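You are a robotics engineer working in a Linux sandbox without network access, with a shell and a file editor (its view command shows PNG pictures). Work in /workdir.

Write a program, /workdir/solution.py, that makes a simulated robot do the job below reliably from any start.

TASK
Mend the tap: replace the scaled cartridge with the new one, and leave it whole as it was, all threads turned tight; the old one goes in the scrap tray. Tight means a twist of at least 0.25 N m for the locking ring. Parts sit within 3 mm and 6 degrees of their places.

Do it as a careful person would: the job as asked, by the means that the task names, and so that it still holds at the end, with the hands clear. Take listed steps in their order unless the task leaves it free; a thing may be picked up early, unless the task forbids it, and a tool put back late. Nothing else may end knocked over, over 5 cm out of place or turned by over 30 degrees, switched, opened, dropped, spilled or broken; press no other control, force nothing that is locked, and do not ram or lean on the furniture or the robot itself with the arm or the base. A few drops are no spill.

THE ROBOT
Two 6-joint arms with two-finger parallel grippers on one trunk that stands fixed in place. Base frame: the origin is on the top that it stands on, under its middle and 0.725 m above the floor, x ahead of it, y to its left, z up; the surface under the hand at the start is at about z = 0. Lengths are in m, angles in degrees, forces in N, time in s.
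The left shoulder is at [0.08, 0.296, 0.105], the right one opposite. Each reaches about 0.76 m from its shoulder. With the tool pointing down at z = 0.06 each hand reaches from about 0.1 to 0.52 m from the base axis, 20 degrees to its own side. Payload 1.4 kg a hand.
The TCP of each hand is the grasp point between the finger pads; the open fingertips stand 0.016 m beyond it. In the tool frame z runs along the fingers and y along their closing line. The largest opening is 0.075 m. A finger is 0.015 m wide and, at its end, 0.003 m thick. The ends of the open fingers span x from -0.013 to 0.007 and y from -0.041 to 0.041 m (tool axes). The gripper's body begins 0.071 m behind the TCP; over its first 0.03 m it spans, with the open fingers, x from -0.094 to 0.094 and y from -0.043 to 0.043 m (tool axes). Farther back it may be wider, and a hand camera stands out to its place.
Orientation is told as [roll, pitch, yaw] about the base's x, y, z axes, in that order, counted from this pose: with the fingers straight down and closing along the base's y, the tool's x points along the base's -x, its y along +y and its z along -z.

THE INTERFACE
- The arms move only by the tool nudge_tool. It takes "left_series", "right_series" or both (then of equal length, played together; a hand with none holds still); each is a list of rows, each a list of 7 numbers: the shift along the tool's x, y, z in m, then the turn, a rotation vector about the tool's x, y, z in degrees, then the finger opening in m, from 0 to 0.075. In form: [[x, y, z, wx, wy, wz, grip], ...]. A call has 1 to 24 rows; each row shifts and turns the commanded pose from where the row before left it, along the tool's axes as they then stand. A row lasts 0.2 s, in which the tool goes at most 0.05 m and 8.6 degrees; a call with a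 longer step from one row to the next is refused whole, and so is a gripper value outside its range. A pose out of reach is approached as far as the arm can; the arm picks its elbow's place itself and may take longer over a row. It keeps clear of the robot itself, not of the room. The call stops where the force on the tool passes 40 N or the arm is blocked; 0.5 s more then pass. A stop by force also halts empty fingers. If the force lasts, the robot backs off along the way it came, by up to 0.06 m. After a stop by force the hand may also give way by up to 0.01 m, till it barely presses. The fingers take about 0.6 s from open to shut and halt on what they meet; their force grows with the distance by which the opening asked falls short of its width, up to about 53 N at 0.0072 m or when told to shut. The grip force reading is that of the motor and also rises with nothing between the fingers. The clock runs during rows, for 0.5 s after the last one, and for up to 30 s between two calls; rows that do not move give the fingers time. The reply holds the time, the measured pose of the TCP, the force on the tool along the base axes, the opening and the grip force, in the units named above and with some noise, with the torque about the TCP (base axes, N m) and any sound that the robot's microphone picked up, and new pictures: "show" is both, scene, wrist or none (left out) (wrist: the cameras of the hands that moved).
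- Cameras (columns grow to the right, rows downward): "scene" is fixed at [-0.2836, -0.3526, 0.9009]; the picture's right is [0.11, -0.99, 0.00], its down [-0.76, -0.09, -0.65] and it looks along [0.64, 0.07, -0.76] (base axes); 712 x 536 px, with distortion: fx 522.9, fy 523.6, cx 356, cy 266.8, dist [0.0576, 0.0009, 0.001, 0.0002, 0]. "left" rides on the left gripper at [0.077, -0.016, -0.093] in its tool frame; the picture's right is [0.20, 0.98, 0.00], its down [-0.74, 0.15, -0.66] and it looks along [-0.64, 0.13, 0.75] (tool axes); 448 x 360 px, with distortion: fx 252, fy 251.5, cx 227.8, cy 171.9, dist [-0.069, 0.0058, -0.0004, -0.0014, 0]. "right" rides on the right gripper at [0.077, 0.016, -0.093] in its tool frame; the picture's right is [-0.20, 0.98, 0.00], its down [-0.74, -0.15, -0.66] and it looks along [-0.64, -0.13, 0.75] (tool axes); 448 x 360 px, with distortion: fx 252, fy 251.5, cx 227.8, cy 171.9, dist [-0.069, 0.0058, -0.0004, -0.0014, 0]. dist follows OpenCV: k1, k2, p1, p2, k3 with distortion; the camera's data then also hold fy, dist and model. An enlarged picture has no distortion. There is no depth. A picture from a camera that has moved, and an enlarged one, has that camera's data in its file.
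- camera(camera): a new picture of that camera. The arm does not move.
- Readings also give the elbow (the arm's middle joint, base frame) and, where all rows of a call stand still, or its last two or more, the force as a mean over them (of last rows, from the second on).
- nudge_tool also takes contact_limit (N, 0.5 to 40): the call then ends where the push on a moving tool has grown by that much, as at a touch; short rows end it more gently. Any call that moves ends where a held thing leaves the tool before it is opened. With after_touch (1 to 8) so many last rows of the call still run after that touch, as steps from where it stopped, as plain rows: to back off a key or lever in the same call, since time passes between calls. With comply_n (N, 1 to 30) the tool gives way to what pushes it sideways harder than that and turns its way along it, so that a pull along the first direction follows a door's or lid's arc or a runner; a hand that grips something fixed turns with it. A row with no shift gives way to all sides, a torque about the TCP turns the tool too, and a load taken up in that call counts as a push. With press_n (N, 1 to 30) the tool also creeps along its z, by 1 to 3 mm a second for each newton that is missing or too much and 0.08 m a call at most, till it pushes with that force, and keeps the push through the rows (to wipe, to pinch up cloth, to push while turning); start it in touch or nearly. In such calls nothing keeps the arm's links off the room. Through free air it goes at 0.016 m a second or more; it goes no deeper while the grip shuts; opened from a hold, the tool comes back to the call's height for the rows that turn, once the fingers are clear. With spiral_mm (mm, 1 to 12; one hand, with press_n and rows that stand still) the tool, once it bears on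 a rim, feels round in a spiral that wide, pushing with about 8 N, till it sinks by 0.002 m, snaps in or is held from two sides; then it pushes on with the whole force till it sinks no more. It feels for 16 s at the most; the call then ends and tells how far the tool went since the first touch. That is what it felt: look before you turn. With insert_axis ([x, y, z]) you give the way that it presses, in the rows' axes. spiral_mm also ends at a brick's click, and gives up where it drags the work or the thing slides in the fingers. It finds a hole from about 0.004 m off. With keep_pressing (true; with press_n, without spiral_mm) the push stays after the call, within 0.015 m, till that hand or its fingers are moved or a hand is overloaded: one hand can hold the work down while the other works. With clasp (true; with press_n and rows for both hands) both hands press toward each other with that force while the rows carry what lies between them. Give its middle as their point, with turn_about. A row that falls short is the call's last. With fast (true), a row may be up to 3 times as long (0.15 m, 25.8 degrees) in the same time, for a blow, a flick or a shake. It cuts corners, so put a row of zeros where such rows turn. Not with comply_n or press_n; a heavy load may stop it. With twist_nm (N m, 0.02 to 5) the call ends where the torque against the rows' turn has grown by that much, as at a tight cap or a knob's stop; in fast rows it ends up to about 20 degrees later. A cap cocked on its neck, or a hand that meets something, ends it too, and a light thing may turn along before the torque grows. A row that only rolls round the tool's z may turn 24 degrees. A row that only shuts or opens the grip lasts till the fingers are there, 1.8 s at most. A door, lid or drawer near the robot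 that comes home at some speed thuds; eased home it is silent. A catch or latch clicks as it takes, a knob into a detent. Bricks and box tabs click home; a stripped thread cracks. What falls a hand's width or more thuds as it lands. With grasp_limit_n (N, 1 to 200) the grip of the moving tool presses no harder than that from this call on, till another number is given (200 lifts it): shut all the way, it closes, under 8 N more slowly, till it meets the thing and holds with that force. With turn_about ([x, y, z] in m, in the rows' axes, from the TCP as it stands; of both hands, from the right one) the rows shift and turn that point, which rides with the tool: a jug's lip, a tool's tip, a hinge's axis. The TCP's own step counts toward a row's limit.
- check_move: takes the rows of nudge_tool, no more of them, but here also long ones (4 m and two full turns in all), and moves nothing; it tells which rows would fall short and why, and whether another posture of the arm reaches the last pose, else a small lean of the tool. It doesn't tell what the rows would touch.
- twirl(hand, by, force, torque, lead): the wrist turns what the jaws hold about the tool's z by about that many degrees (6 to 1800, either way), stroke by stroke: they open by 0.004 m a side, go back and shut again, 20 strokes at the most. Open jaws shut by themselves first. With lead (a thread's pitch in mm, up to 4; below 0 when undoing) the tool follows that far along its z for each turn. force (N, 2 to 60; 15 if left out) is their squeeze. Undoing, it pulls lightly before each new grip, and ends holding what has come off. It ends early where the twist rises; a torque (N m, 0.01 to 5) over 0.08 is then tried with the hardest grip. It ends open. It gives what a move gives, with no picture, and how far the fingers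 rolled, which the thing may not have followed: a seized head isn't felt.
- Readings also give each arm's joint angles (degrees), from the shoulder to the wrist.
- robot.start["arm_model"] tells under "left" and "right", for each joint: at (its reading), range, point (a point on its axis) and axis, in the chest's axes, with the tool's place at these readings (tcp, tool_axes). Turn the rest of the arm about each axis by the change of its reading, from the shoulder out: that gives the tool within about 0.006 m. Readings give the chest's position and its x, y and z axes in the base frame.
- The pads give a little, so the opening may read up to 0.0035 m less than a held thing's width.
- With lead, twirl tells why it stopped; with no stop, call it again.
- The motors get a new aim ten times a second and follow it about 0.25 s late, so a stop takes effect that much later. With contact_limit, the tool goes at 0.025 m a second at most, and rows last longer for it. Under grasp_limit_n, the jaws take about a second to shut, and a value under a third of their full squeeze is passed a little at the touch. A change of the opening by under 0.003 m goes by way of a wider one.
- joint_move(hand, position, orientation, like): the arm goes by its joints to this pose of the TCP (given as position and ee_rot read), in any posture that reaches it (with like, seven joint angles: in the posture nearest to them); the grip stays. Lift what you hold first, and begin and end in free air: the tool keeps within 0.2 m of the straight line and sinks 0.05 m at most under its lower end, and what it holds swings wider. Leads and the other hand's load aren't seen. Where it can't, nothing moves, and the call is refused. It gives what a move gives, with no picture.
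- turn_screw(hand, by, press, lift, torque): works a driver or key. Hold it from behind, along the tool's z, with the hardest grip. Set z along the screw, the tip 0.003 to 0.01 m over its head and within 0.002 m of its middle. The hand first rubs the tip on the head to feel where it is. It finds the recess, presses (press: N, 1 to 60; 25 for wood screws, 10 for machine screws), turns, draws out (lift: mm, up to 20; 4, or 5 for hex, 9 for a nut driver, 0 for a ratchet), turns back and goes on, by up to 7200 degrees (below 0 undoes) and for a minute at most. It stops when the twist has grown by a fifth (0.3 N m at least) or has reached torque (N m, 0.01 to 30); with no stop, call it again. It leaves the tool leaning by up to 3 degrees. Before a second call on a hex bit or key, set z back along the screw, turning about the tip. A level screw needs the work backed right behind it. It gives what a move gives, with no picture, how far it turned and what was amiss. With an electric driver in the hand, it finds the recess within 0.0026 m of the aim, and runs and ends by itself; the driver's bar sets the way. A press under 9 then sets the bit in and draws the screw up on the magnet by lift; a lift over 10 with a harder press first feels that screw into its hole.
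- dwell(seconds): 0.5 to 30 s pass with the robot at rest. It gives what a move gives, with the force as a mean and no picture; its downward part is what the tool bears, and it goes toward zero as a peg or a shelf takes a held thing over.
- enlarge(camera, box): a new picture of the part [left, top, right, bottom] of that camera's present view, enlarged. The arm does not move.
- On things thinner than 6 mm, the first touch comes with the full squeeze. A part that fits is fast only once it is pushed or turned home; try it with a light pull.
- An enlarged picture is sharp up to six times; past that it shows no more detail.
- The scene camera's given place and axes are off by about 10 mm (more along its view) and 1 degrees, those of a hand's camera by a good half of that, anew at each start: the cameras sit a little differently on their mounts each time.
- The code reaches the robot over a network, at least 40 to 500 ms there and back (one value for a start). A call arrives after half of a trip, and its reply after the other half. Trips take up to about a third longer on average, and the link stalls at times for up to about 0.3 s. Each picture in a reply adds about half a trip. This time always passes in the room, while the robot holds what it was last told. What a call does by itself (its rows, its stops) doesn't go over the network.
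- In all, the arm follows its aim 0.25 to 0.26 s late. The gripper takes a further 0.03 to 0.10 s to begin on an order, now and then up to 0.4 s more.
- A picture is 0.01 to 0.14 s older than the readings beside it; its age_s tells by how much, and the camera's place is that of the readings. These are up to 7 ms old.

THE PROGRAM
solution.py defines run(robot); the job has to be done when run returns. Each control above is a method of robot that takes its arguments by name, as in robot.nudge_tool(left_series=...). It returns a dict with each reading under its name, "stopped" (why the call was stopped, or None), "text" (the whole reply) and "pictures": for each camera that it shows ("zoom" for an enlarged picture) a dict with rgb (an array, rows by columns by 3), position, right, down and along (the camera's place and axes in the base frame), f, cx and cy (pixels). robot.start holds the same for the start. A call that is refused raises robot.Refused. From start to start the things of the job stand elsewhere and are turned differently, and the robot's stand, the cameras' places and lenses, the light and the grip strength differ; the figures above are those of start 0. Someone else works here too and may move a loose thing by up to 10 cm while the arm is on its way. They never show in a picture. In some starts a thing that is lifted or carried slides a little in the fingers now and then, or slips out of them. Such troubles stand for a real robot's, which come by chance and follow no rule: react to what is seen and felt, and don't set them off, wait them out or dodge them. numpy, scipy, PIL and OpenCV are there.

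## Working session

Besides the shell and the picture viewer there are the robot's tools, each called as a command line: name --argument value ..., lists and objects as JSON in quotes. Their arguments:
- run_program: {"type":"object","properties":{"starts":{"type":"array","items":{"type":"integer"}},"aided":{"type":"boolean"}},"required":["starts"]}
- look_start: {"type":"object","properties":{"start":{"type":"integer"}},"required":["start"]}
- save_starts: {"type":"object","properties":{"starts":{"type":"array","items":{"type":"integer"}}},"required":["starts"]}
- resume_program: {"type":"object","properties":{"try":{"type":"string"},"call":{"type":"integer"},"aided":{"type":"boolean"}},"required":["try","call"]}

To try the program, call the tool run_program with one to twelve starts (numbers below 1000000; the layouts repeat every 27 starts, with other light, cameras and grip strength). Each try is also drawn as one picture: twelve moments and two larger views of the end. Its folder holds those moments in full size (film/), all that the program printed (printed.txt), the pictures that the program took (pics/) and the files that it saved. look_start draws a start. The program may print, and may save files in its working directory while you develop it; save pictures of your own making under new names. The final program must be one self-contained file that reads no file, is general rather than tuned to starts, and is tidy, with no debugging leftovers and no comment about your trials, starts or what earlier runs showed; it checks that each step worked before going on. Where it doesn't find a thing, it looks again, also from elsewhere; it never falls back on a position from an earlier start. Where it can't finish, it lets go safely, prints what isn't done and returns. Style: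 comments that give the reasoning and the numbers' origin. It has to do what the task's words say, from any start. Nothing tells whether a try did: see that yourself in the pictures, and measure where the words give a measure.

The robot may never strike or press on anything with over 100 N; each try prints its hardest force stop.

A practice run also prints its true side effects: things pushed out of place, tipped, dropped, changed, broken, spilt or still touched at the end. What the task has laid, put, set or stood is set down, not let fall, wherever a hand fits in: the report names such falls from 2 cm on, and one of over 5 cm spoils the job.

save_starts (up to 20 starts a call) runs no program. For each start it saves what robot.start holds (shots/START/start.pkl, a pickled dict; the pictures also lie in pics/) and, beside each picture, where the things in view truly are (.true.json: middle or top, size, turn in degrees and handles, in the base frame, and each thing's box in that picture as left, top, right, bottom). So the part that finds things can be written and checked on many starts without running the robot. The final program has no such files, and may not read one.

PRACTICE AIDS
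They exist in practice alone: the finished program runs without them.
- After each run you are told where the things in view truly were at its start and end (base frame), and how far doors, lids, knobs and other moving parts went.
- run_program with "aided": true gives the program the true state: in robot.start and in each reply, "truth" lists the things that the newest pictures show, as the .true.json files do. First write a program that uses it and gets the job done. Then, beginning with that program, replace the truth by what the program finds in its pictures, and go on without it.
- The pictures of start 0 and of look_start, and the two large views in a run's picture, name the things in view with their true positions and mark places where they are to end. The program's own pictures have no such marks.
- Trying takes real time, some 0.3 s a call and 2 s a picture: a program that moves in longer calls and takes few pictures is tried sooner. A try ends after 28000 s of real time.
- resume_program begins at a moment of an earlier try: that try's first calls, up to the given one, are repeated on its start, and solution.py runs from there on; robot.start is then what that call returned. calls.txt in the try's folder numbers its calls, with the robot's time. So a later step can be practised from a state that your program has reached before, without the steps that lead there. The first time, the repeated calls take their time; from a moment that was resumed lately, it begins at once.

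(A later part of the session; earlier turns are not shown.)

```bash
cd /workdir; cat dev/s3_arm.py
```

```text
# ---------------------------------------------------------------------------- the robot

WIDE_OPEN = 0.075
HIGH = 0.165  # the TCP's height on the way: a held part passes 25 mm over whatever stands on the table


class Camera:
    """One of the robot's cameras."""

    def __init__(self, robot, name):
        self.robot, self.name = robot, name
        self.correction = np.eye(4)
        self.wide = View(robot.start["pictures"][name])

    def taken(self, picture, wood=None):
        return View(picture, self.correction, wood)

    def look(self):
        self.wide = self.taken(self.robot.camera(camera=self.name)["pictures"][self.name])
        return self.wide

    def enlarge(self, box):
        picture = self.robot.enlarge(camera=self.name, box=[int(round(edge)) for edge in box])["pictures"]["zoom"]
        return self.taken(picture, self.wide.wood)

    def zoom(self, points):
        """An enlarged picture that holds these points, as far as the camera sees them."""
        size = self.wide.size
        pixels = np.clip(self.wide.pixels(points), 0, size)
        low, high = pixels.min(0), pixels.max(0)
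        half = size / 2 * np.clip(((high - low) / size).max(), 1 / 6, 1)  # sharp up to six times
        middle = np.clip((low + high) / 2, half, size - half)
        return self.enlarge([*(middle - half), *(middle + half)])


class Arm(Camera):
    """An arm with its hand and the camera on it."""

    def __init__(self, robot, name):
        super().__init__(robot, name)
        self.reply = robot.start
        self.opening = WIDE_OPEN  # as ordered
        self.held = None          # the part between the fingers,
        self.hold = None          # its pose in the tool's frame,
        self.grasped = None       # and the opening at which they met it
        self.snaps = 0            # how many snaps were heard while this arm moved
        self.inward = 1 if name == "right" else -1  # the sense of a swing toward the other arm
        self.read_pose()
        self.given_mount = inverse(self.pose) @ self.wide.pose
        self.calibrated = False
        model, joints = robot.start["arm_model"][name], [0, 1, 3, 4, 5, 6]  # the third one is a dummy
        chest = np.array(robot.start["chest position"])
        self.rest, self.limits = np.array(model["at"])[joints], np.array(model["range"])[joints]
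        self.pivots, self.axes = np.array(model["point"])[joints] + chest, unit(np.array(model["axis"])[joints])
        self.rest_pose = frame(Rotation.from_matrix(np.array(model["tool_axes"]).T).as_matrix(), model["tcp"] + chest)
        self.base = self.pivots[0] * [1, 1, 0]

    # ---- seeing

    def read_pose(self):
        axes = Rotation.from_euler("xyz", self.reply[self.name + "_ee_rot"], degrees=True).as_matrix()
        self.pose = frame(axes @ HANGING, self.reply[self.name + "_position"])

    @property
    def width(self):
        return self.reply[self.name + "_opening"]

    def taken(self, picture, wood=None):
        view = super().taken(picture, wood)
        self.pose = view.pose @ inverse(self.given_mount @ self.correction)
        if self.calibrated:
            for finger in finger_points(self.width):
                view.hide(apply(self.pose, finger))
        return view

    def zoom(self, points):
        self.wide.pose = self.pose @ self.given_mount @ self.correction
        return super().zoom(points)

    def mask_held(self, view):
        if self.held:
            for block in self.held.blocks:
                view.hide(apply(self.pose @ self.hold, block))
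        return view

    def calibrate(self):
        """Find where the camera truly sits, some 6 mm off its given place, from the open fingers."""
        if self.calibrated:
            return
        view = self.enlarge([100, 90, 348, 290])  # where the fingers show
        view.pose = self.given_mount

        def outline(eye):
            return fingers_outline(eye, self.width)

        guesses = [shift(*view.pose[:3, 2] * depth) for depth in np.arange(-4, 5) * 0.007]
        tool, share, _ = seek(view, outline, guesses, (0.016, 0.016, 0), [0.004, 0.004, 0.006, 0.6, 0.6, 0.6], view.pose)
        if share > 0.75:
            self.correction = inverse(self.given_mount) @ inverse(tool) @ self.given_mount
            self.calibrated = True

    # ---- reach

    def reaches(self, pose):
        """Whether the joints can take this pose with 2 degrees to spare, by damped Newton steps."""
        joints = self.rest.astype(float)
        joints[[0, 5]] = self.polar(pose)[[0, 5]] * [self.inward, -self.inward]  # the arms are mirror images
        for _ in range(30):
            chain, pivots, axes = np.eye(4), [], []
            for pivot, axis, angle in zip(self.pivots, self.axes, joints - self.rest):
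                pivots.append(apply(chain, pivot))
                axes.append(chain[:3, :3] @ axis)
                chain = chain @ shift(*pivot) @ turn(*axis * angle) @ shift(*-pivot)
            tool = chain @ self.rest_pose
            error = np.r_[place(pose) - place(tool), 0.2 * np.radians(angles(pose @ inverse(tool)))]
            if length(error) < 1e-4:
                return bool(np.all((joints > self.limits[:, 0] + 2) & (joints < self.limits[:, 1] - 2)))
            slopes = np.hstack([np.cross(axes, place(tool) - pivots), 0.2 * np.array(axes)])
            step = np.degrees(np.linalg.solve(slopes @ slopes.T + 1e-5 * np.eye(6), slopes @ error))
            joints += step * min(1, 20 / np.abs(step).max())
        return False

    def polar(self, pose):
        """Bearing, radius and height from the arm's base; then outward lean, side lean and roll."""
        offset = place(pose) - self.base
        bearing = heading(offset)
        axes = (turn(z=-bearing) @ pose)[:3, :3] @ HANGING
        pitch, lean, roll = Rotation.from_matrix(axes).as_euler("YXZ", degrees=True)
        return np.array([bearing, length(offset[:2]), offset[2], -pitch, lean, roll])

    def from_polar(self, bearing, radius, z, outward, lean=0.0, roll=0.0):
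        return (shift(*self.base) @ turn(z=bearing) @ shift(radius, 0, z)
                @ turn(y=-outward) @ turn(x=lean) @ turn(z=roll) @ frame(HANGING))

    def leaned(self, pose, about=None):
        """The pose, leaned outward about a point as little as brings it in reach: pointing
        straight down, the hand gets no higher than 0.16 and no farther than 0.45."""
        about = place(pose) if about is None else about
        axis = np.cross(unit((place(pose) - self.base) * [1, 1, 0]), UP)
        for angle in [0, 1, 2, 3, *range(5, 60, 3)]:
            tried = shift(*about) @ turn(*axis * angle) @ shift(*-about) @ pose
            if self.reaches(tried):
                return tried
        return pose

    def above(self, pose):
        """The pose at the height of travel over another."""
        bearing, radius, z, outward, _, roll = self.polar(pose)
        return self.leaned(self.from_polar(bearing, radius, max(z, HIGH), max(outward, 10), 0, roll))

    def route(self, start, goal):
        """Poses that lead up, in, round, out and down: a swing at over 0.25 could brush the leaflet."""
        first, last = self.polar(self.above(start)), self.polar(self.above(goal))
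        stations = [self.polar(start), first, last, self.polar(goal)]
        if abs(last[0] - first[0]) > 15 or abs(last[5] - first[5]) > 40:
            radius = np.clip(min(first[1], last[1]), 0.18, 0.25)
            stations[2:2] = [np.array([end[0], radius, HIGH, 12, 0, end[5]]) for end in (first, last)]
        poses = []
        for a, b in zip(stations, stations[1:]):
            pace = (np.abs(b - a) / [8, 0.04, 0.04, 8, 8, 8]).max()
            pace = max(pace, abs(b[0] + b[5] - a[0] - a[5]) / 8)
            poses += [self.from_polar(*step) for step in np.linspace(a, b, int(pace + 0.9) + 1)[1:]]
        return poses

    def free(self, poses):
        """Whether the robot would let the hand follow these poses without meeting its own body."""
        kept = [pose for k, pose in enumerate(poses) if k % 3 == 0 or k >= len(poses) - 10][-24:]
        try:
            return "short" not in self.robot.check_move(**{self.name + "_series": self.rows(kept, 9, 999)})["text"]
        except self.robot.Refused:
            return False

    # ---- moving

    def rows(self, poses, step, spin):
        """Rows that lead from the present pose through these, in steps of at most this size."""
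        rows, now = [], self.pose
        for pose in poses:
            origin, change = now, inverse(now) @ pose
            count = max(1, int(np.ceil(max(length(place(change)) / step, length(angles(change)) / spin))))
            for share in np.arange(1, count + 1) / count:
                then = origin @ shift(*place(change) * share) @ turn(*angles(change) * share)
                rows.append(self.row(*place(inverse(now) @ then), *angles(inverse(now) @ then)))
                now = then
        return rows

    def row(self, x=0, y=0, z=0, wx=0, wy=0, wz=0):
        return [float(value) for value in (x, y, z, wx, wy, wz, self.opening)]

    def play(self, rows, **options):
        """Run rows. Returns whether a limit given among the options stopped them."""
        for first in range(0, len(rows), 24):
            self.reply = self.robot.nudge_tool(**{self.name + "_series": rows[first:first + 24]}, **options)
            self.read_pose()
            self.snaps += "snap" in self.reply["text"]
            # The pads give 3.5 mm at most.
            if self.held and (abs(self.width - self.grasped) > 0.004 or "left the tool" in self.reply["text"]):
                raise Trouble(f"the {self.held.name} slipped")
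            if self.reply["stopped"]:
                if "contact_limit" in options or "twist_nm" in options:
                    return True
                raise Trouble(f"the {self.name} hand was stopped: {self.reply['stopped']}")
        return False

    def move(self, poses, step=0.045, **options):
        return self.play(self.rows(poses, step, 8.5), **options)

    def settle(self, goal, tolerance=0.001, tries=3, step=0.02):
        """Go to a pose; whether that took a move. Friction leaves the hand short, so order the rest anew."""
        for done in range(tries):
            miss = inverse(self.pose) @ goal
            if length(place(miss)) < tolerance and length(angles(miss)) < 800 * tolerance:
                return done > 0
            self.move([goal], step)
        return True

    def rise(self, step, about, pace=0.008):
        """Go up by a step: straight at first, then leaning about a point as far as the reach requires."""
        goal = self.leaned(shift(*step) @ self.pose, about + step)
        self.move([shift(*step * 0.6) @ self.pose, goal], pace)
        self.settle(goal, 0.005, 1)

    def travel(self, goal):
        self.move(self.route(self.pose, goal) or [goal])
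        if length(place(self.pose) - place(goal)) > 0.025:
            self.move([goal])
        if length(place(self.pose) - place(goal)) > 0.025:
            raise Trouble(f"the {self.name} hand cannot get to where it is needed")

    def press(self, direction, depth, force):
        """Go along a direction until the hand stalls against something; whether it did."""
        line, stalled = self.pose, False
        while not stalled and (place(self.pose) - place(line)) @ direction < depth:
            before = place(self.pose) @ direction
            ahead = before - place(line) @ direction + (force + 10) * MM  # the arm gives about 1 mm a newton
            self.move([shift(*direction * ahead) @ line], 0.004, contact_limit=force)
            # A stop alone proves nothing, for the joints' friction shows in the force too.
            stalled = place(self.pose) @ direction - before < 0.0012
        return stalled

    def open(self, opening):
        self.held, self.opening = None, min(opening, WIDE_OPEN)
        self.play([self.row()])

    def close(self, part, pose, force=30):
        """Shut the fingers on a part that stands at this pose."""
        hold = inverse(self.pose) @ pose
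        self.opening = 0.0
        self.play([self.row()], grasp_limit_n=force)
        if abs(self.width - 2 * part.radius + 0.001) > 0.004:
            self.open(2 * part.radius + 0.016)
            raise Trouble(f"the fingers did not close on the {part.name}")
        # The pads put the part's axis midway between them and parallel to them.
        axis = hold[:3, 2]
        hold = turn(*np.degrees(np.cross(axis, unit(axis * [1, 0, 1])))) @ hold
        self.held, self.hold, self.grasped = part, shift(y=-apply(hold, part.middle)[1]) @ hold, self.width

    def still_holds(self, least):
        """After a slip, let the fingers close on what is left; whether that is at least this wide."""
        part, self.held = self.held, None
        self.play([self.row()] * 5)
        if self.width > least:
            self.held, self.grasped = part, self.width
        return self.held is not None
```

```bash
cd /workdir; sed -n 1,300p dev/s4_job.py
```

```text
# ---------------------------------------------------------------------------- the job

MOST_LEAN = 40  # leaning farther, the gripper's body would come within 10 mm of the table


def swing(hold):
    """The angle from the fingers to the held part's axis; 0 when it is held from straight above."""
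    return np.degrees(np.arctan2(hold[0, 2], -hold[2, 2]))


class Job:
    def __init__(self, robot):
        self.robot = robot
        self.scene = Camera(robot, "scene")
        self.arms = [Arm(robot, "right"), Arm(robot, "left")]  # the working arm comes first
        self.tap = None  # the tap's pose, as the working arm last saw it
        self.stack = {part: shift(z=part.seat) for part in (OLD, RING, DOME, HANDLE)}  # poses on the tap, from below
        self.loose = {}  # the poses of the parts on the table
        self.tray = None
        self.bare = np.zeros(TABLE.shape[:2], bool)  # where the table has been seen to be bare

    @property
    def arm(self):
        return self.arms[0]

    def pose_of(self, part):
        return self.tap @ self.stack[part] if part in self.stack else self.loose[part]

    def place_of(self, part):
        """The point of the table under a part's middle."""
        return apply(self.pose_of(part), part.middle) * [1, 1, 0]

    def level(self, camera, point):
        """What is truly level, as a camera sees it over a point: the working arm's sag swings round with it."""
        if camera is not self.arm:
            return np.eye(4)
        sag = np.degrees(np.cross(UP, self.tap[:3, 2]))
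        return turn(*apply(turn(z=heading(point - camera.base) - heading(place(self.tap) - camera.base)), sag))

    # ---- finding things

    def look(self, camera):
        """A wide picture, which also adds to the map of the bare table."""
        view = camera.look()
        if camera is not self.scene:
            camera.mask_held(view)
        self.bare |= view.from_above(view.colour("wood"), TABLE) > 0.5
        return view

    def look_round(self, arms):
        """Yields cameras with new pictures: the fixed one, then each hand's from several bearings."""
        self.look(self.scene)
        yield self.scene
        for arm in arms:
            self.make_way(arm)
            for bearing in (0, 35, -40, 70) if arm is self.arm else (0, -40, 35):
                self.lookout(arm, bearing * arm.inward)
                for camera in (arm, self.scene):  # the arm that moved may have been in the scene camera's way
                    self.look(camera)
                    yield camera

    def lookout(self, arm, bearing):
        """Draw the hand in; from there its camera sees far across the table."""
        pose = arm.from_polar(bearing, 0.18, HIGH, 14)
        if length(place(pose) - place(arm.pose)) > 0.025:
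            arm.travel(pose)
        if not arm.held:
            arm.calibrate()

    def make_way(self, arm):
        for other in self.arms:
            if other is not arm:
                self.lookout(other, 0)

    def hover(self, arm, point):
        """Look at a place from the height of travel; 6 cm short of it, it shows ahead of the fingertips."""
        self.make_way(arm)
        bearing, radius = arm.polar(shift(*point))[:2]
        for roll in (0, -60 * arm.inward, 60 * arm.inward):
            pose = arm.above(arm.from_polar(bearing, np.clip(radius - 0.06, 0.15, 0.5), HIGH, 10, 0, roll))
            if arm.free(arm.route(arm.pose, pose)):
                arm.travel(pose)
                break
        else:
            self.lookout(arm, np.clip(bearing, -75, 75))
        if not arm.held:
            arm.calibrate()
        return self.look(arm)

    def see_tap(self, camera):
        for spot in blue_spots(camera.wide)[:3]:
            guess = guess_tap(camera.wide, spot)
            view = camera.zoom(np.vstack([around(guess, 0.085, 0), around(guess, 0.06, 0.115)]))
            pose = measure_tap(view, guess, self.stack)
            if pose is not None:
                return pose
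        return None

    def find_tap(self):
        for camera in self.look_round(list(self.arms)):
            rough = self.see_tap(camera)
            if rough is not None:
                self.arms.sort(key=lambda arm: apart(arm.base, place(rough)))
                self.hover(self.arm, place(rough))
                self.tap = self.see_tap(self.arm)
                with suppress(Trouble):  # the handle must show, or the tap may be half a turn off
                    if self.tap is not None and self.arm.calibrated and self.see_on_tap(HANDLE) is not None:
                        return
        raise Trouble("the tap was not found")

    def see_tray(self, view, least):
        """Note the tray's place if at least this share of it shows; whether it does."""
        middle, share = measure_tray(view)
        if share > least:
            self.tray = middle
        return share > least

    def find_tray(self):
        if not any(self.see_tray(camera.wide, 0.6) for camera in self.look_round(self.arms)):
            raise Trouble("the scrap tray was not found")

    def see_loose(self, camera, part):
        """Look for a part in a camera's last wide picture, first where it was last; whether it is there."""
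        spots = blue_spots(camera.wide) if part is NEW else odd_spots(camera.wide)
        if part in self.loose:
            last = self.place_of(part)
            spots = sorted(spots + [last], key=lambda spot: apart(spot, last))
        spots = [spot for spot in spots
                 if apart(spot, place(self.tap)) > 0.045 and camera.wide.shows(camera.wide.pixels(spot + UP * 0.02))]
        for spot in spots[:7]:
            view = camera.zoom(around(shift(*spot), 0.1 if part is HANDLE else 0.065, 0.04))
            pose = measure_loose(view, part, spot, self.level(camera, spot))
            if pose is not None and apart(place(pose), place(self.tap)) > 0.04:
                self.loose[part] = pose
                return True
        return False

    def search(self, part):
        """Search the whole table for a part."""
        if not any(self.see_loose(camera, part) for camera in self.look_round(self.arms)):
            raise Trouble(f"the {part.name} was not found")

    def locate(self, arm, part):
        """Find a loose part from close by. It may have been moved, or have rolled away."""
        for _ in range(3):
            aim = self.place_of(part)
            self.hover(arm, aim)
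            if not self.see_loose(arm, part):
                self.search(part)
            elif apart(aim, self.place_of(part)) < 0.06:
                return
        raise Trouble(f"the {arm.name} hand cannot see the {part.name}")

    def track_tap(self, doubtful=None):
        """Measure the tap anew, since the readings' error changes with the arm's posture."""
        arm = self.arm
        stack = self.stack if doubtful is None else {**self.stack, doubtful: shift(z=doubtful.seat)}
        view = arm.mask_held(arm.zoom(np.vstack([around(self.tap, 0.08, 0), around(self.tap, 0.035, 0.12)])))
        pose, share, count = seek(view, tap_outline(stack, doubtful), [self.tap], (0.014, 0.014, 0.01),
                                  [0.004] * 3 + [1] * 3, self.tap)
        if share < 0.45 or count < 25:
            raise Trouble("the tap is not to be seen where it was")
        self.tap = pose
        return view

    def track_loose(self, arm, part):
        pose = self.loose[part]
        view = arm.zoom(apply(pose, part.middle + (part.points - part.middle) * 1.6))
        guesses = [pose @ turn(z=yaw) for yaw in ((0, -5, 5) if part is HANDLE else (0,))]
        pose, share, _ = seek(view, part.outline, guesses, [0.012] * 3, [0.003] * 3 + [1.2, 1.2, 3])
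        if share < 0.4:
            raise Trouble(f"the {part.name} is not where it was")
        self.loose[part] = pose

    def track_held(self, arm):
        """Measure how the part sits in the fingers; whether it shows. It may have slid or swung about the pads."""
        part, play = arm.held, [0.002, 0.0005, 0.002, 0.7, 3, 3]
        view = arm.zoom(apply(arm.pose @ arm.hold, part.middle + (part.points - part.middle) * 1.6))
        found = fit(view, part.outline, arm.pose @ arm.hold, play, 0.002, arm.pose)
        guesses = [arm.pose @ turn(y=angle) @ arm.hold @ turn(z=yaw)
                   for angle in (0, -10, 10, -20, 20) for yaw in ((0, -6, 6) if part is HANDLE else (0,))]
        moved = seek(view, part.outline, guesses, (0.008, 0, 0.026), play, arm.pose)
        pose, share, _ = moved if merit(moved) > 1.15 * merit(found) else found
        if share > 0.4:
            arm.hold = inverse(arm.pose) @ pose
        return share > 0.4

    def see_on_tap(self, part):
        """The pose on the tap of its top part, or None if it is not there."""
        view = self.track_tap(doubtful=part)
        yaws = range(-12, 13, 4) if part is HANDLE else (0,)
        guesses = [self.tap @ shift(z=part.seat + 0.012) @ turn(z=yaw) for yaw in yaws]
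        pose, share, count = seek(view, part.seated_outline, guesses, (0, 0, 0.016),
                                  [0.0006, 0.0006, 0.003, 0.7, 0.7, 4], self.tap)
        least = 0.45  # without the part, the tap's own edges match a third of its outline,
        if share < least:  # and over half if it may be askew, as it can be after a fall
            guesses = [self.tap @ shift(z=part.entry) @ turn(*axis * angle) @ turned for axis in compass(6)
                       for angle in (8, 22) for turned in part.turns([0])[::2]]
            pose, share, count = seek(view, part.seated_outline, guesses, (0.009, 0.009, 0.018),
                                      [0.003] * 3 + [6] * 3, self.tap, 0.003)
            least = 0.6
        return inverse(self.tap) @ pose if share > least and count > 20 and has_colour(view, part, pose) else None

    # ---- planning

    def obstacles(self, but):
        """Upright cylinders (x, y, radius, top) round the tap and all parts but one."""
        # The plate with its lugs, the body, the thread and the spout.
        posts = [(0, 68, 7), (0, 29, 52), (0, 22, 62)] + [(y, 17, 55) for y in (-40, -55, -70, -85)]
        blocks = [around(self.tap @ shift(y=y), radius, top) for y, radius, top in np.array(posts) * MM]
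        for part in {*self.stack, *self.loose} - {but}:
            blocks += [apply(self.pose_of(part), block) for block in part.blocks]
        return np.array([[*block.mean(0)[:2], apart(block, block.mean(0)).max(), block[:, 2].max()] for block in blocks])

    def choose(self, arm, part, pose, holds, suits=lambda hold: True):
        """Of these holds, the best that suits and with which the arm can come down on a part at this pose."""
        things, ranked = self.obstacles(part), []
        floor = 0.0 if apart(place(pose), place(self.tap)) < 0.03 else apply(pose, part.points)[:, 2].min()
        for hold in holds:
            tool = pose @ inverse(hold)
            hand = apply(tool, hand_points(2 * part.radius + 0.014))
            gap = np.maximum(apart(hand[:, None], things) - things[:, 2], hand[:, None, 2] - things[:, 3]).min()
            roll = abs(arm.polar(tool)[5])
            if roll < 112 and gap > 0.002 and hand[:, 2].min() > floor + 0.003:
                cost = abs(swing(hold)) / 8 + roll / 100 - min(gap, 0.012) / 0.008 - self.plate_in_view(arm, tool)
                ranked.append((cost, hold))
        ranked.sort(key=lambda entry: entry[0])
        for margin in (0.007, 0.002):  # what the closer look may still change
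            usable = (hold for _, hold in ranked if arm.reaches(pose @ inverse(hold)) and suits(hold))
            for hold in islice(usable, 20):
                tool = pose @ inverse(hold)
                if arm.free(arm.route(arm.pose, tool) + [shift(*step * margin) @ tool for step in compass(4) - UP / 2]):
                    return hold
        return None

    def plate_in_view(self, arm, tool):
        """Which share of the plate's edge the camera sees of a hand at the tap; the spout hides some."""
        if apart(place(tool), place(self.tap)) > 0.03:
            return 0.0
        eye = apply(inverse(self.tap) @ tool, place(arm.given_mount)) / MM
        return sum(edge.seen.sum() for edge in plate_outline(eye)) / 168

    def holds(self, part):
        """Ways to hold a part where it is: the fingers close level across its axis, and lean along that."""
        pose = self.pose_of(part)
        lowest = 0.021  # of the TCP, for the fingertips to clear the table at any lean
        along = part.grip if tilt(pose) < 45 else min(part.grip, 0.024) if tilt(pose) < 135 else part.height - lowest
        point = apply(pose, UP * along)
        point[2] = max(point[2], apply(pose, part.points)[:, 2].min() + lowest)
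        for yaw in (60, 75, 90, 105, 120, 255, 270, 285) if part is HANDLE else range(0, 360, 15):  # clear of the lever
            for lean in range(-180, 180, 10):
                axes = (pose @ turn(z=yaw) @ turn(y=lean))[:3, :3] @ HANGING
                if axes[2, 2] < -np.cos(np.radians(MOST_LEAN + 5)) and abs(axes[2, 1]) < 0.2:
                    yield inverse(frame(axes, point)) @ pose

    def stances(self, arm, part, hold, spot, slack):
        """Poses of the tool in which a part, held so, rests at a spot within slack degrees.

        It stands upright if the hand can lean far enough. Else it is turned a quarter of the
        way there, and laid across the arm's line, so that the next grip can lean either way.
        """
        rest = next(rest for rest in (0, 90, -90, 180, -180) if abs(rest - swing(hold)) < MOST_LEAN + 15)
        least = np.clip(rest - swing(hold), -MOST_LEAN, MOST_LEAN)
        for lean in np.arange(least, min(least + slack, MOST_LEAN + 4) + 0.1, 4):
            for roll in (90, -90, 0) if rest else (0, -45, 45, -90, 90):
                tool = self.level(arm, spot) @ turn(z=heading(spot - arm.base) + roll) @ turn(y=-lean) @ frame(HANGING)
                tool = part.resting(frame((tool @ hold)[:3, :3]), spot) @ inverse(hold)
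                if arm.reaches(tool) and arm.reaches(shift(z=0.012) @ tool):
                    yield tool

    def free_spot(self, arms, part, spoilt):
        """The best bare place within easy reach of these arms: roomy, far from the table's edge, near the tap."""
        room = ndimage.distance_transform_edt(self.bare) * TABLE_CELL
        things = self.obstacles(part)
        gap = (apart(TABLE[:, :, None], things) - things[:, 2]).min(2)
        gap = np.minimum(gap, apart(TABLE, (0, 0)) - 0.09)  # the mast, and the hand's own breadth
        gap = np.minimum(gap, apart(TABLE, self.tray) - 0.085)
        worth = np.minimum(gap, 0.1) + 0.7 * np.minimum(room, 0.09) - 0.15 * apart(TABLE, place(self.tap))
        for arm in arms:
            radius = apart(TABLE, arm.base)
            worth -= 0.4 * np.abs(radius - 0.27) + (radius > 0.41) + (TABLE[..., 0] < arm.base[0] + 0.07)
        for spot in spoilt:
            worth -= apart(TABLE, spot) < 0.04
        for cell in peaks(np.where((gap > 0.055) & (room > 0.01), worth, -1), 5, -0.5, 1):
            return TABLE[cell]
        raise Trouble(f"found no room for the {part.name}")

    # ---- handling

    def upward(self, part):
        """The way along which a part is reached for and lifted."""
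        return self.tap[:3, 2] if part in self.stack else UP

    def pick_up(self, arm, part, hold):
        """Come down round a part, measuring it anew on the way, grip it and lift it clear."""
        def measure():
            return self.track_tap() if part in self.stack else self.track_loose(arm, part)
```

```bash
cd /workdir; sed -n 300,600p dev/s4_job.py; cat dev/hook.py
```

```text
        def over(height):
            pose = shift(*self.upward(part) * height) @ self.pose_of(part)
            return arm.leaned(pose @ inverse(hold), apply(pose, part.middle))

        arm.open(2 * part.radius + 0.015)
        # First the fingertips, 16 mm beyond the TCP, stop 8 mm over the part.
        clear = apply(self.pose_of(part), part.points)[:, 2].max() - over(0)[2, 3] + 0.024
        arm.travel(over(clear))
        measure()
        for height, tolerance in ((clear, 0.005), (0.014, 0.003), (0, 0.001), (0, 0.001)):
            if arm.settle(over(height), tolerance, 2):
                measure()
        arm.close(part, self.pose_of(part), 50 if part is RING else 30)
        if part in self.stack:
            if part is RING and self.stack[RING][2, 3] < RING.seat + 0.008:
                self.unscrew()
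            del self.stack[part]
            self.lift_off(self.clear_height())
        else:
            del self.loose[part]
            arm.rise(UP * 0.025, place(arm.pose))
        self.track_held(arm)

    def foot_height(self):
        """The height on the tap of the foot of the part in the working hand."""
        return (inverse(self.tap) @ self.arm.pose @ self.arm.hold)[2, 3]

    def clear_height(self):
        """The height from which a part's foot can move off the tap sideways."""
        return (NEW.seat + NEW.height if self.stack else NEW.entry) + 0.008

    def lift_off(self, height):
        self.arm.rise(self.tap[:3, 2] * max(height - self.foot_height(), 0), place(self.arm.pose @ self.arm.hold))

    def let_go(self, arm, up=UP):
        """Open the fingers and draw them up past the part's top."""
        part, pose = arm.held, arm.pose @ arm.hold
        arm.open(2 * part.radius + 0.014)
        arm.rise(up * (apply(pose, part.points)[:, 2].max() - arm.pose[2, 3] + 0.026), place(pose), 0.015)

    def set_down(self, arm, spot, ground):
        """Set the held part down at a spot, if the arm gets there and the ground there has this colour."""
        def over(height):
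            self.track_held(arm)
            pose = part.resting(frame((tool @ arm.hold)[:3, :3]), spot + UP * height)
            return arm.leaned(pose @ inverse(arm.hold), place(pose))

        part = arm.held
        tool = next((tool for tool in islice(self.stances(arm, part, arm.hold, spot, 12), 6)
                     if arm.free(arm.route(arm.pose, tool))), None)
        if tool is None:
            return False
        arm.travel(arm.above(tool))
        view, cells = self.look(arm), grid(spot, 0.045, 0.004)
        seen = view.shows(view.pixels(cells)) & (apart(cells, spot) < (0.045 if ground == "wood" else 0.025))
        if seen.sum() > 30 and view.from_above(view.colour(ground), cells)[seen].mean() < 0.8:
            return False
        arm.travel(over(0.03))
        arm.settle(over(0.012), 0.002, 2)  # the table's height, by the arm's readings, is uncertain by 10 mm
        if not arm.press(-UP, 0.05, 5):
            raise Trouble(f"found nothing to set the {part.name} on")
        self.loose[part] = arm.pose @ arm.hold
        self.let_go(arm)
        return True

    def park(self, arm, users):
        """Set the held part down on a free spot where these arms can take it."""
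        self.make_way(arm)
        tried = []
        while not tried or not self.set_down(arm, tried[-1], "wood"):
            tried.append(self.free_spot(users, arm.held, tried))

    def fetch(self, arm, part, suits=lambda hold: True):
        """Get a part into this hand in a hold that suits. If it lies badly for that, first put it better."""
        for _ in range(5):
            if part in self.stack:
                movers = [self.arm]
            else:  # beyond 0.5 a hand must lean so far that it has to take the part twice anyway
                movers = sorted(self.arms, key=lambda one: max(apart(one.base, self.place_of(part)), 0.5) + (one is not arm) * MM)
            for mover in movers:
                if part in self.stack:
                    self.make_way(mover)
                else:
                    self.locate(mover, part)
                pose, holds = self.pose_of(part), list(self.holds(part))
                hold = self.choose(arm, part, pose, holds, suits) if mover is arm else None
                if hold is not None:
                    return self.pick_up(arm, part, hold)
                hold = self.choose(mover, part, pose, holds)
                if hold is not None:
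                    self.pick_up(mover, part, hold)
                    self.park(mover, {mover, arm})
                    break
            else:
                break
        raise Trouble(f"the hands cannot get at the {part.name}")

    def put_on(self, part):
        """Bring the held part over its seat by sight, push it home and let go."""
        arm, up = self.arm, self.tap[:3, 2]
        yaws = [0] if part is HANDLE else range(0, 360, 15)
        hold = self.choose(arm, part, self.tap @ shift(z=part.seat), [arm.hold @ turn(z=-yaw) for yaw in yaws])
        if hold is None:
            raise Trouble(f"the hand cannot bring the {part.name} to its seat")
        facing = turn(z=angles(inverse(hold) @ arm.hold)[2])

        def over(height):
            foot = self.tap @ shift(z=height) @ facing
            return arm.leaned(foot @ inverse(arm.hold), place(foot))

        def align(height, tolerance):
            if not self.track_held(arm):
                raise Trouble(f"the {part.name} is not to be seen in the fingers")
            self.track_tap()
            arm.settle(over(height), tolerance, 4, 0.01)

        arm.travel(over(self.clear_height() + 0.012))
        align(self.clear_height(), 0.0015)
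        if part.entry + 0.015 < self.clear_height():
            arm.settle(over(part.entry + 0.008), 0.001, 2, 0.01)
        for _ in range(4):
            align(part.entry + 0.003, 0.0005)
            snaps, snap_fit = arm.snaps, part in (DOME, HANDLE)
            arm.press(-up, part.entry - part.seat + 0.015, 9 if snap_fit else 5)
            if snap_fit and arm.snaps == snaps and self.foot_height() < part.seat + 0.007:
                arm.press(-up, 0.01, 20)
            if self.foot_height() < part.seat + (0.0095 if part is RING else 0.003):  # the thread is 6 mm long
                break
            self.lift_off(part.entry + 0.006)
        else:
            raise Trouble(f"the {part.name} does not go onto its seat")
        self.stack[part] = shift(z=self.foot_height() if part is RING else part.seat)
        if part is RING:
            self.screw_down()
        self.let_go(arm, up)

    # ---- the locking ring

    def roll(self, angle, pace, **options):
        """Turn the tool about its own axis, anticlockwise as seen from above."""
        count = max(1, int(np.ceil(abs(angle) / pace)))
        return self.arm.play([self.arm.row(wz=-angle / count)] * count, **options)

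    def regrip_ring(self, roll):
        """Let go of the ring, turn the hand to this roll and grip it again. Returns the ring's rise over its seat."""
        arm = self.arm
        arm.open(0.068)
        self.roll(roll - arm.polar(arm.pose)[5], 23)
        seen = self.see_on_tap(RING)
        if seen is None:
            raise Trouble("the locking ring is not to be seen on the tap")
        self.stack[RING] = shift(z=seen[2, 3])
        pose = self.pose_of(RING)
        facing = heading(-(inverse(pose) @ arm.pose)[:3, 0])
        arm.settle(pose @ shift(z=RING.grip) @ turn(z=facing) @ frame(HANGING), 0.0015, 2)
        arm.close(RING, pose, 50)
        return seen[2, 3] - RING.seat

    def unscrew(self):
        """Turn the ring in strokes until it follows a light pull. Each lifts it 0.8 mm, and it is free at 6."""
        arm = self.arm
        for stroke in range(14):
            rise = self.regrip_ring(-100)
            self.roll(200, 12)
            if (rise > 0.005 or stroke > 6) and not arm.press(self.tap[:3, 2], 0.01, 7):
                return
        raise Trouble("the locking ring does not come off")

    def screw_down(self):
        """Turn the ring in strokes until the twist rises, and does so again at once with a fresh grip.

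        Friction in the wrist shows as up to 0.15 N m, so a rise of 0.45 leaves over 0.25 on the ring.
        """
        arm, stopped = self.arm, False
        for _ in range(20):
            rise, proof = self.regrip_ring(100), stopped
            arm.play([arm.row(z=0.003)])  # a light push, for the thread to catch
            angle = 30 if proof else 200 if rise > 0.0015 else 120  # slower near the end: a stop takes 0.25 s
            stopped = self.roll(-angle, angle / 23.9, twist_nm=0.45)
            if stopped and proof:
                return
        raise Trouble("the locking ring does not get tight")

    # ---- the steps

    def strip(self, part):
        self.fetch(self.arm, part)
        self.park(self.arm, [self.arm])

    def scrap(self, part):
        """Set the scaled cartridge down in the tray, and see that it is there."""
        def aim():  # the tray's floor leaves 35 mm of play; at the edge of the reach use some of it
            inward = arm.base - self.tray
            return self.tray + unit(inward) * np.clip(length(inward) - 0.5, 0, 0.015) + UP * 0.004

        arm = min(self.arms, key=lambda one: apart(one.base, self.tray))
        self.fetch(arm, part, lambda hold: any(True for _ in self.stances(arm, part, hold, aim(), 4)))
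        for _ in range(3):
            self.see_tray(self.hover(arm, self.tray), 0.75)
            if self.set_down(arm, aim(), "red"):
                break
            self.find_tray()
        else:
            raise Trouble(f"the {part.name} cannot be brought to the tray")
        self.locate(arm, part)
        self.see_tray(arm.wide, 0.6)
        if apart(self.place_of(part), self.tray) > 0.055:
            raise Trouble(f"the {part.name} is not in the tray")

    def refit(self, part):
        """Put a part on the tap, and see that it sits well within the 3 mm and 6 degrees allowed."""
        def suits(hold):
            tool = self.tap @ shift(z=part.seat) @ inverse(hold)
            return abs(swing(hold)) < 12 and (part is not HANDLE or self.arm.reaches(shift(z=0.02) @ tool))

        self.fetch(self.arm, part, suits)
        self.put_on(part)
        seen = self.see_on_tap(part)
        if seen is None or abs(seen[2, 3] - part.seat) > 0.002 or length(angles(seen)) > 4:
            raise Trouble(f"the {part.name} does not sit in its place")
        self.stack[part] = shift(z=part.seat)

    def recover(self, part):
        """Free the hands after a trouble, and find out whether the part is on the tap."""
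        for arm in self.arms:
            near_tap = arm is self.arm and apart(place(arm.pose), place(self.tap)) < 0.05
            if arm.held and part not in self.stack:
                # A cartridge that slides is caught by its neck or stem; other parts have no thinner place.
                if arm.still_holds(0.006 if part in (OLD, NEW) else 2 * part.radius - 0.008):
                    if near_tap:
                        self.lift_off(self.clear_height() + 0.01)
                    self.track_held(arm)
                    return self.park(arm, [arm])
                self.loose[part] = shift(*place(arm.pose)[:2])
            if arm.opening == 0 or arm.pose[2, 3] < HIGH - 0.025:
                arm.open(max(arm.opening, 2 * part.radius + 0.014))
                arm.rise(UP * np.clip(0.14 - arm.pose[2, 3], 0, 0.06), place(arm.pose), 0.015)
        if apart(self.place_of(part), place(self.tap)) < 0.1:
            self.hover(self.arm, place(self.tap))
            self.loose[part] = self.pose_of(part)
            self.stack.pop(part, None)
            seen = self.see_on_tap(part)
            if seen is not None:
                self.stack[part] = seen
                del self.loose[part]

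    def insist(self, step, part):
        """Do a step; after a trouble, take stock and do it again."""
        for tries in range(6):
            try:
                if tries:
                    self.recover(part)
                return step(part)
            except (Trouble, self.robot.Refused) as trouble:
                print(f"Trouble: {trouble}.")
        self.recover(part)
        raise Trouble(f"gave up on the {part.name}")

    def work(self):
        self.find_tap()
        self.search(NEW)
        self.find_tray()
        for part in (HANDLE, DOME, RING):
            self.insist(self.strip, part)
        self.insist(self.scrap, OLD)
        for part in (NEW, RING, DOME, HANDLE):
            self.insist(self.refit, part)
        self.lookout(self.arm, 0)


def run(robot):
    job = Job(robot)
    try:
        job.work()
        print("Done.")
    except Trouble as trouble:
        print("Not done:", trouble)


# ======================= development hooks (not in the final file)
import pickle as _pk, time as _tm, re as _re, traceback as _tb, builtins as _bi, functools as _ft
np.set_printoptions(precision=1, suppress=True, linewidth=250)
_log = open("log.txt", "w"); _FITS = []; _VIEWS = []; _S = dict(depth=0, t=0.0, job=None, n=0)
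def _say(*a): _log.write("%6.1f %s%s\n" % (_S["t"], " " * _S["depth"], " ".join(map(str, a)))); _log.flush()
def print(*a): _say("PRINT", *a); _bi.print("%.0f" % _S["t"], *a)
def _eul(T): return Rotation.from_matrix(T[:3, :3]).as_euler("xyz", degrees=True)
def _show(x):
    if isinstance(x, np.ndarray) and x.shape == (4, 4): return f"<{place(x) * 1000}{_eul(x)}>"
    if isinstance(x, np.ndarray) and x.size <= 3: return str(x * 1000)
    if isinstance(x, (Part, Camera)): return x.name
    if isinstance(x, (list, tuple)): return "(" + ",".join(_show(i) for i in x[:4]) + ")"
    if isinstance(x, (float, np.floating)): return "%.4g" % x
    return str(x) if isinstance(x, (int, bool, str, np.integer, np.bool_, type(None))) else "."
class _Robot:
    def __init__(s, r): s._r = r; s.start = r.start; s.Refused = r.Refused; s.last = {}
    def __getattr__(s, name):
        def call(**k):
            r = getattr(s._r, name)(**k); _S["n"] += 1; _S["t"] = r.get("time", _S["t"])
            if name == "nudge_tool":
                h = "left" if "left_series" in k else "right"; rows = np.array(k[h + "_series"])
                ex = [l for l in r["text"].split("\n") if not l.startswith(("left", "right", "time", "chest"))]
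                _say(f"#{_S['n']} {h[0]} {len(rows)}r d={rows[:, :3].sum(0) * 1000} w={rows[:, 3:6].sum(0)} g={rows[-1, 6] * 1000:.0f}", {a: b for a, b in k.items() if "series" not in a} or "",
                     f"-> p={np.array(r[h + '_position']) * 1000} e={r[h + '_ee_rot']} F={r[h + '_wrist_force']} Tz={r[h + '_ft_torque'][2]} o={r[h + '_opening'] * 1000:.1f}", *[e[:150] for e in ex])
            elif name == "check_move":
                if "short" in r["text"]: _say(f"#{_S['n']} check", r["text"][:130])
            elif name in ("camera", "enlarge"):
                T = r.get("truth"); s.last = {t["name"]: t for t in (T if isinstance(T, list) else T["things"])} if T else {}
                _S["truth"] = s.last
            else: _say(f"#{_S['n']}", name, k, r["text"][-200:])
            return r
        return call
def _trace(cls, names):
    for name in names:
        if not hasattr(cls, name): continue
        def wrap(f, name):
            @_ft.wraps(f)
            def g(self, *a, **k):
                _say(name.upper(), *map(_show, a)); _S["depth"] += 1; _S.setdefault("stack", []).append(name)
                try: out = f(self, *a, **k)
                finally: _S["depth"] -= 1; _S["stack"].pop()
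                if out is not None and not isinstance(out, View): _say("=", _show(out))
                return out
            return g
        setattr(cls, name, wrap(getattr(cls, name), name))
_trace(Job, [n for n, f in vars(Job).items() if callable(f) and n not in ("__init__", "look", "look_round", "level", "obstacles", "holds", "stances", "plate_in_view", "clear_height", "foot_height", "work", "roll", "pose_of", "place_of", "upward", "coaxial", "make_way", "insist")])
_trace(Arm, ["calibrate", "press"])
_taken = Camera.taken
def _tk(self, picture, wood=None):
    v = _taken(self, picture, wood); v.id = len(_VIEWS); j = _S["job"]
    _VIEWS.append(dict(pic={k: (cv2.imencode(".jpg", x, [cv2.IMWRITE_JPEG_QUALITY, 96, cv2.IMWRITE_JPEG_SAMPLING_FACTOR, cv2.IMWRITE_JPEG_SAMPLING_FACTOR_444])[1] if k == "rgb" else x) for k, x in picture.items()}, corr=self.correction, wood=v.wood, cam=self.name, n=_S["n"], t=_S["t"], where=list(_S.get("stack", [])), truth=_S.get("truth"),
                       stack={p.name: T for p, T in j.stack.items()} if j else None, held=getattr(getattr(self, "held", None), "name", None), hold=getattr(self, "hold", None), tap=j.tap if j else None,
                       width=getattr(self, "width", None), mount=getattr(self, "given_mount", np.eye(4)) @ self.correction))
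    return v
Camera.taken = _tk
_fit = fit; _seek = seek
def _note(tag, view, outline, guess, out):
    d = inverse(guess) @ out[0]
    _say(f"{tag} v{view.id} {outline.__name__[:-8]} {out[1]:.2f}/{out[2]} moved {place(d) * 1000}{angles(d)} -> {_show(out[0])}")
    _FITS.append(dict(v=view.id, name=outline.__name__, guess=guess, pose=out[0], share=out[1], count=out[2], where=list(_S.get("stack", [])), px=[p[2].astype(np.float16) for p in project(view, outline, out[0])]))
def fit(view, outline, guess, *a, **k):
    out = _fit(view, outline, guess, *a, **k)
    if not _S.get("seeking"): _note("fit", view, outline, guess, out)
    return out
def seek(view, outline, guesses, *a, **k):
    _S["seeking"] = True
    try: out = _seek(view, outline, guesses, *a, **k)
    finally: _S["seeking"] = False
    _note("seek", view, outline, guesses[0], out)
    return out
_init = Job.__init__
def _ini(self, robot): _init(self, robot); _S["job"] = self
Job.__init__ = _ini
_run = run
def run(robot):
    try: _run(_Robot(robot))
    except Exception:
        _say("CRASH"); _say(_tb.format_exc()); _bi.print(_tb.format_exc()[-900:])
    finally:
        _pk.dump(dict(views=_VIEWS, fits=_FITS), open("log.pkl", "wb"))
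```

```bash
cd /workdir; cat dev/lib.py dev/vw.py dev/lg.sh dev/ed.py dev/u1.py; ls runs | tail -30; ls runs/015_start18 | head -20
```

```text
import sys,pickle,glob,json,time
sys.path.insert(0,'/workdir/dev')
for f in ('s1_base','s2_fit'): exec(compile(open(f'/workdir/dev/{f}.py').read(),f,'exec'))
from layouts import layout
np.set_printoptions(precision=1,suppress=True,linewidth=220)
def draw(view,outline,pose,scale=1,im=None,col=(0,255,0)):
    if im is None: im=cv2.resize(view.rgb.astype(np.uint8),None,fx=scale,fy=scale,interpolation=cv2.INTER_CUBIC)[...,::-1].copy()
    for k,p,px,n in project(view,outline,pose):
        for u in px[view.shows(px)]: cv2.circle(im,tuple(int(a) for a in np.round(((u+.5)*scale-.5)*16)),10,col,-1,cv2.LINE_AA,4)
    return im
def sheet(ims,cols,out='/tmp/m.png',H=300):
    o=[]
    for im in ims:
        t=None
        if isinstance(im,tuple): im,t=im
        W=int(H*1.25);s=min(H/im.shape[0],W/im.shape[1]);im=cv2.resize(im,None,fx=s,fy=s,interpolation=cv2.INTER_AREA if s<1 else cv2.INTER_CUBIC)
        c=np.zeros((H,W,3),np.uint8);c[:im.shape[0],:im.shape[1]]=im[:H,:W]
        if t: cv2.putText(c,t,(3,12),0,0.45,(0,255,255),1)
        o.append(c)
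    while len(o)%cols: o.append(o[0]*0)
    cv2.imwrite(out,np.vstack([np.hstack(o[i:i+cols]) for i in range(0,len(o),cols)]))
def eul(T): return Rotation.from_matrix(T[:3,:3]).as_euler('xyz',degrees=True)
def calibrate(items,make,p0,reach=.0015,sig=3.,free=None,rounds=4):
    """items: (view,pose); make(p)->outline. Joint fit of p (and of the poses if free=play)."""
    from scipy.optimize import least_squares
    p=np.array(p0,float);poses=[T for v,T in items];N=len(p)
    for rd in range(rounds):
        rows=[];rhs=[]
        Hs=np.eye(N)/sig**2;gs=(p-p0)/sig**2;alle=[]
        for k,(v,_) in enumerate(items):
            T=poses[k]
            if free is not None: T=poses[k]=fit(v,make(p),T,free,reach)[0]
            eye=apply(inverse(T),v.eye)/MM;E0=make(p)(eye);Es=[make(p+.01*d)(eye) for d in np.eye(N)]
            J=[];e=[];w=[];Jp=[]
            for j,ed in enumerate(E0):
                m=ed.seen
                if not m.any(): continue
                X=ed.points[m]*MM;px=v.pixels(apply(T,X));a=v.pixels(apply(T,X+1e-4*ed.along[m]));o=v.pixels(apply(T,X+1e-4*ed.outward[m]))
                n=unit(a-px+1e-9)[:,::-1]*[1,-1];n*=np.sign((n*(o-px)).sum(1))[:,None];sc=v.scale(apply(T,X.mean(0)))*MM
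                off,sl=nearest_rise(v.contrast(ed.kind),px,n,max(1.5,reach/MM*sc*(1 if rd<rounds-1 else .6)))
                w.append(np.clip((sl-1.5)/3,0,1)*v.shows(px,3));e.append(-off/sc)
                J.append(np.stack([((v.pixels(apply(T,Ei[j].points[m]*MM))-px)*n).sum(1)/.01/sc for Ei in Es],1))
                Jp.append(np.stack([((v.pixels(apply(T@shift(*d[:3]*MM*.01)@turn(*d[3:]*.01),X))-px)*n).sum(1)/.01/sc for d in np.eye(6)],1))
            if not J: continue
            J,e,w,Jp=map(np.concatenate,(J,e,w,Jp));s=.6 if rd<2 else .3;alle.append(e[w>0]);w=w/(1+(e/s)**2)**2/s**2/4
            H=J.T@(w[:,None]*J);g=J.T@(w*e)
            if free is not None:
                A=Jp.T@(w[:,None]*Jp)+np.diag(1/(np.array(free)*[1e3,1e3,1e3,1,1,1])**2);B=Jp.T@(w[:,None]*J)
                H-=B.T@np.linalg.solve(A,B);g-=B.T@np.linalg.solve(A,Jp.T@(w*e))
            Hs+=H;gs+=g
        p=p-np.linalg.solve(Hs,gs)
        print(np.round(p,2).tolist(),'med %.3f'%np.median(np.abs(np.concatenate(alle))))
    print('sd',np.round(np.sqrt(np.diag(np.linalg.inv(Hs))),2).tolist())
    return p,poses
_LOG={}
def load(run):
    if run not in _LOG: _LOG[run]=pickle.load(open(f'/workdir/runs/{run}/log.pkl','rb'))
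    return _LOG[run]
def getview(run,i):
    e=load(run)['views'][i];pic=dict(e['pic']);pic['rgb']=cv2.imdecode(pic['rgb'],1)
    v=View(pic,e['corr'],e['wood']);v.e=e;v.tool=v.pose@inverse(e['mount']);v.id=i
    if e['cam']!='scene' and e['width'] is not None:
        for f in finger_points(e['width']): v.hide(apply(v.tool,f))
    return v
PARTS={p.name:p for p in (OLD,NEW,RING,DOME,HANDLE)}
def draw2(view,outline,pose,k=1.5):
    """green: on an edge, red: edge elsewhere, blue: no edge"""
    im=cv2.resize(view.rgb.astype(np.uint8),None,fx=k,fy=k,interpolation=cv2.INTER_CUBIC)[...,::-1].copy();sc=view.scale(place(pose))
    for kind,p,px,n in project(view,outline,pose):
        off,sl=nearest_rise(view.contrast(kind),px,n,max(1.5,.0007*sc))
        for u,o,s,m in zip(px,off,sl,view.shows(px,3)):
            if m: cv2.circle(im,tuple(int(a) for a in np.round(((u+.5)*k-.5)*16)),24,(255,80,0) if s<=1.5 else (0,255,0) if abs(o)<max(.7,.0003*sc) else (0,0,255),-1,cv2.LINE_AA,4)
    return im
exec(open('/workdir/dev/lib.py').read())
# vw.py cols H run:v,v,v ...   (v-: no overlay)
cols,H=int(sys.argv[1]),int(sys.argv[2]);ims=[]
for a in sys.argv[3:]:
    run,vs=a.split(':')
    for s in vs.split(','):
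        i=int(s.rstrip('-'));v=getview(run,i);k=max(1,H/v.rgb.shape[0])
        im=cv2.resize(v.rgb.astype(np.uint8),None,fx=k,fy=k,interpolation=cv2.INTER_CUBIC)[...,::-1].copy()
        F=[f for f in load(run)['fits'] if f['v']==i];t=''
        if F and not s.endswith('-'):
            best={}
            for f in F:
                if f['share']>=best.get(f['name'],{'share':-1})['share']: best[f['name']]=f
            for f,col in zip(best.values(),[(0,255,0),(0,0,255),(255,0,255),(255,255,0)]):
                t+=' %.2f'%f['share']
                for px in f['px']:
                    for u in px.astype(float):
                        if np.abs(u).max()<2000: cv2.circle(im,tuple(int(a) for a in np.round(((u+.5)*k-.5)*16)),18,col,-1,cv2.LINE_AA,4)
        ims.append((im,f"{run[-7:]} v{i} t{v.e['t']:.0f} {(v.e['where'] or [''])[-1]}{t}"))
sheet(ims,cols,H=H)
#!/bin/bash
# lg.sh run from to : compact log between times
awk -v a=$2 -v b=$3 '$1+0>=a && $1+0<=b || $1!~/^[0-9.]+$/' runs/$1/log.txt | sed -E 's/ +/ /g; s/\[ /[/g; s/ \]/]/g; s/([0-9])\.([] ])/\1\2/g; s/-0([] ])/0\1/g; s/d=\[0 0 0\] //; s/w=\[0 0 0\] //; s/, / /g; s/\(<\[.*>\) \.//; s/stopped in row ([0-9]+) .*/STOP\1/; s/\{.contact_limit.: ([0-9.]+)\}/cl\1/; s/\{.grasp_limit_n.: ([0-9]+)\}/gl\1/; s/\{.twist_nm.: ([0-9.]+)\}/tw\1/; s/moved //' | grep -v -E '^ ?[0-9.]+ (TRACK_TAP|TRACK_HELD.*|FREE_SPOTS.*|= True)$' | cut -c1-${4:-170}
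class Ed:
    def __init__(s,f): s.f='/workdir/dev/'+f+'.py'; s.s=open(s.f).read()
    def rep(s,a,b):
        assert s.s.count(a)==1,(s.s.count(a),a); s.s=s.s.replace(a,b); s.save(); return s
    def between(s,a,b,new):
        i=s.s.index(a); j=s.s.index(b,i); s.s=s.s[:i]+new+s.s[j:]; s.save(); return s
    def save(s): open(s.f,'w').write(s.s)
exec(open('/workdir/dev/lib.py').read())
import os
STACK={p:shift(z=p.seat) for p in (OLD,RING,DOME,HANDLE)}
for run in sorted(os.listdir('/workdir/runs')):
    if run[:3] not in('013','014'): continue
    L=load(run); n=int(run.split('start')[1]); out=[]
    for i,e in enumerate(L['views'][:14]):
        if e['where'][-1:]==['see_tap']:
            j=max(k for k in range(i) if L['views'][k]['where'][-1:]!=['see_tap'] and L['views'][k]['cam']==e['cam'])
            wide=getview(run,j); v=getview(run,i)
            # the spot nearest the zoom's centre
            sp=min(blue_spots(wide),key=lambda s:length(v.pixels(s)-v.size/2))
            t=time.time(); g=guess_tap(wide,sp); P=measure_tap(v,g,STACK)
            if P is None: out.append(f"v{i}{e['cam'][0]} None"); continue
            sh=fit(v,tap_outline(STACK),P,[.001]*3+[.3]*3,.001)
            out.append(f"v{i}{e['cam'][0]} {place(P)*1000} {eul(P)[2]:.0f} {sh[1]:.2f}/{sh[2]} {time.time()-t:.1f}s")
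    print(run[2:],*out,sep=' | ')
013_start0
013_start10
013_start14
013_start19
013_start5
013_start9
014_start0
014_start1
014_start10
014_start11
014_start14
014_start19
014_start2
014_start3
014_start4
014_start5
014_start7
014_start9
015_start12
015_start13
015_start15
015_start17
015_start18
015_start20
015_start22
015_start23
015_start24
015_start26
015_start6
015_start8
calls.txt
film
film.png
log.pkl
log.txt
pics
printed.txt
solution.py
```

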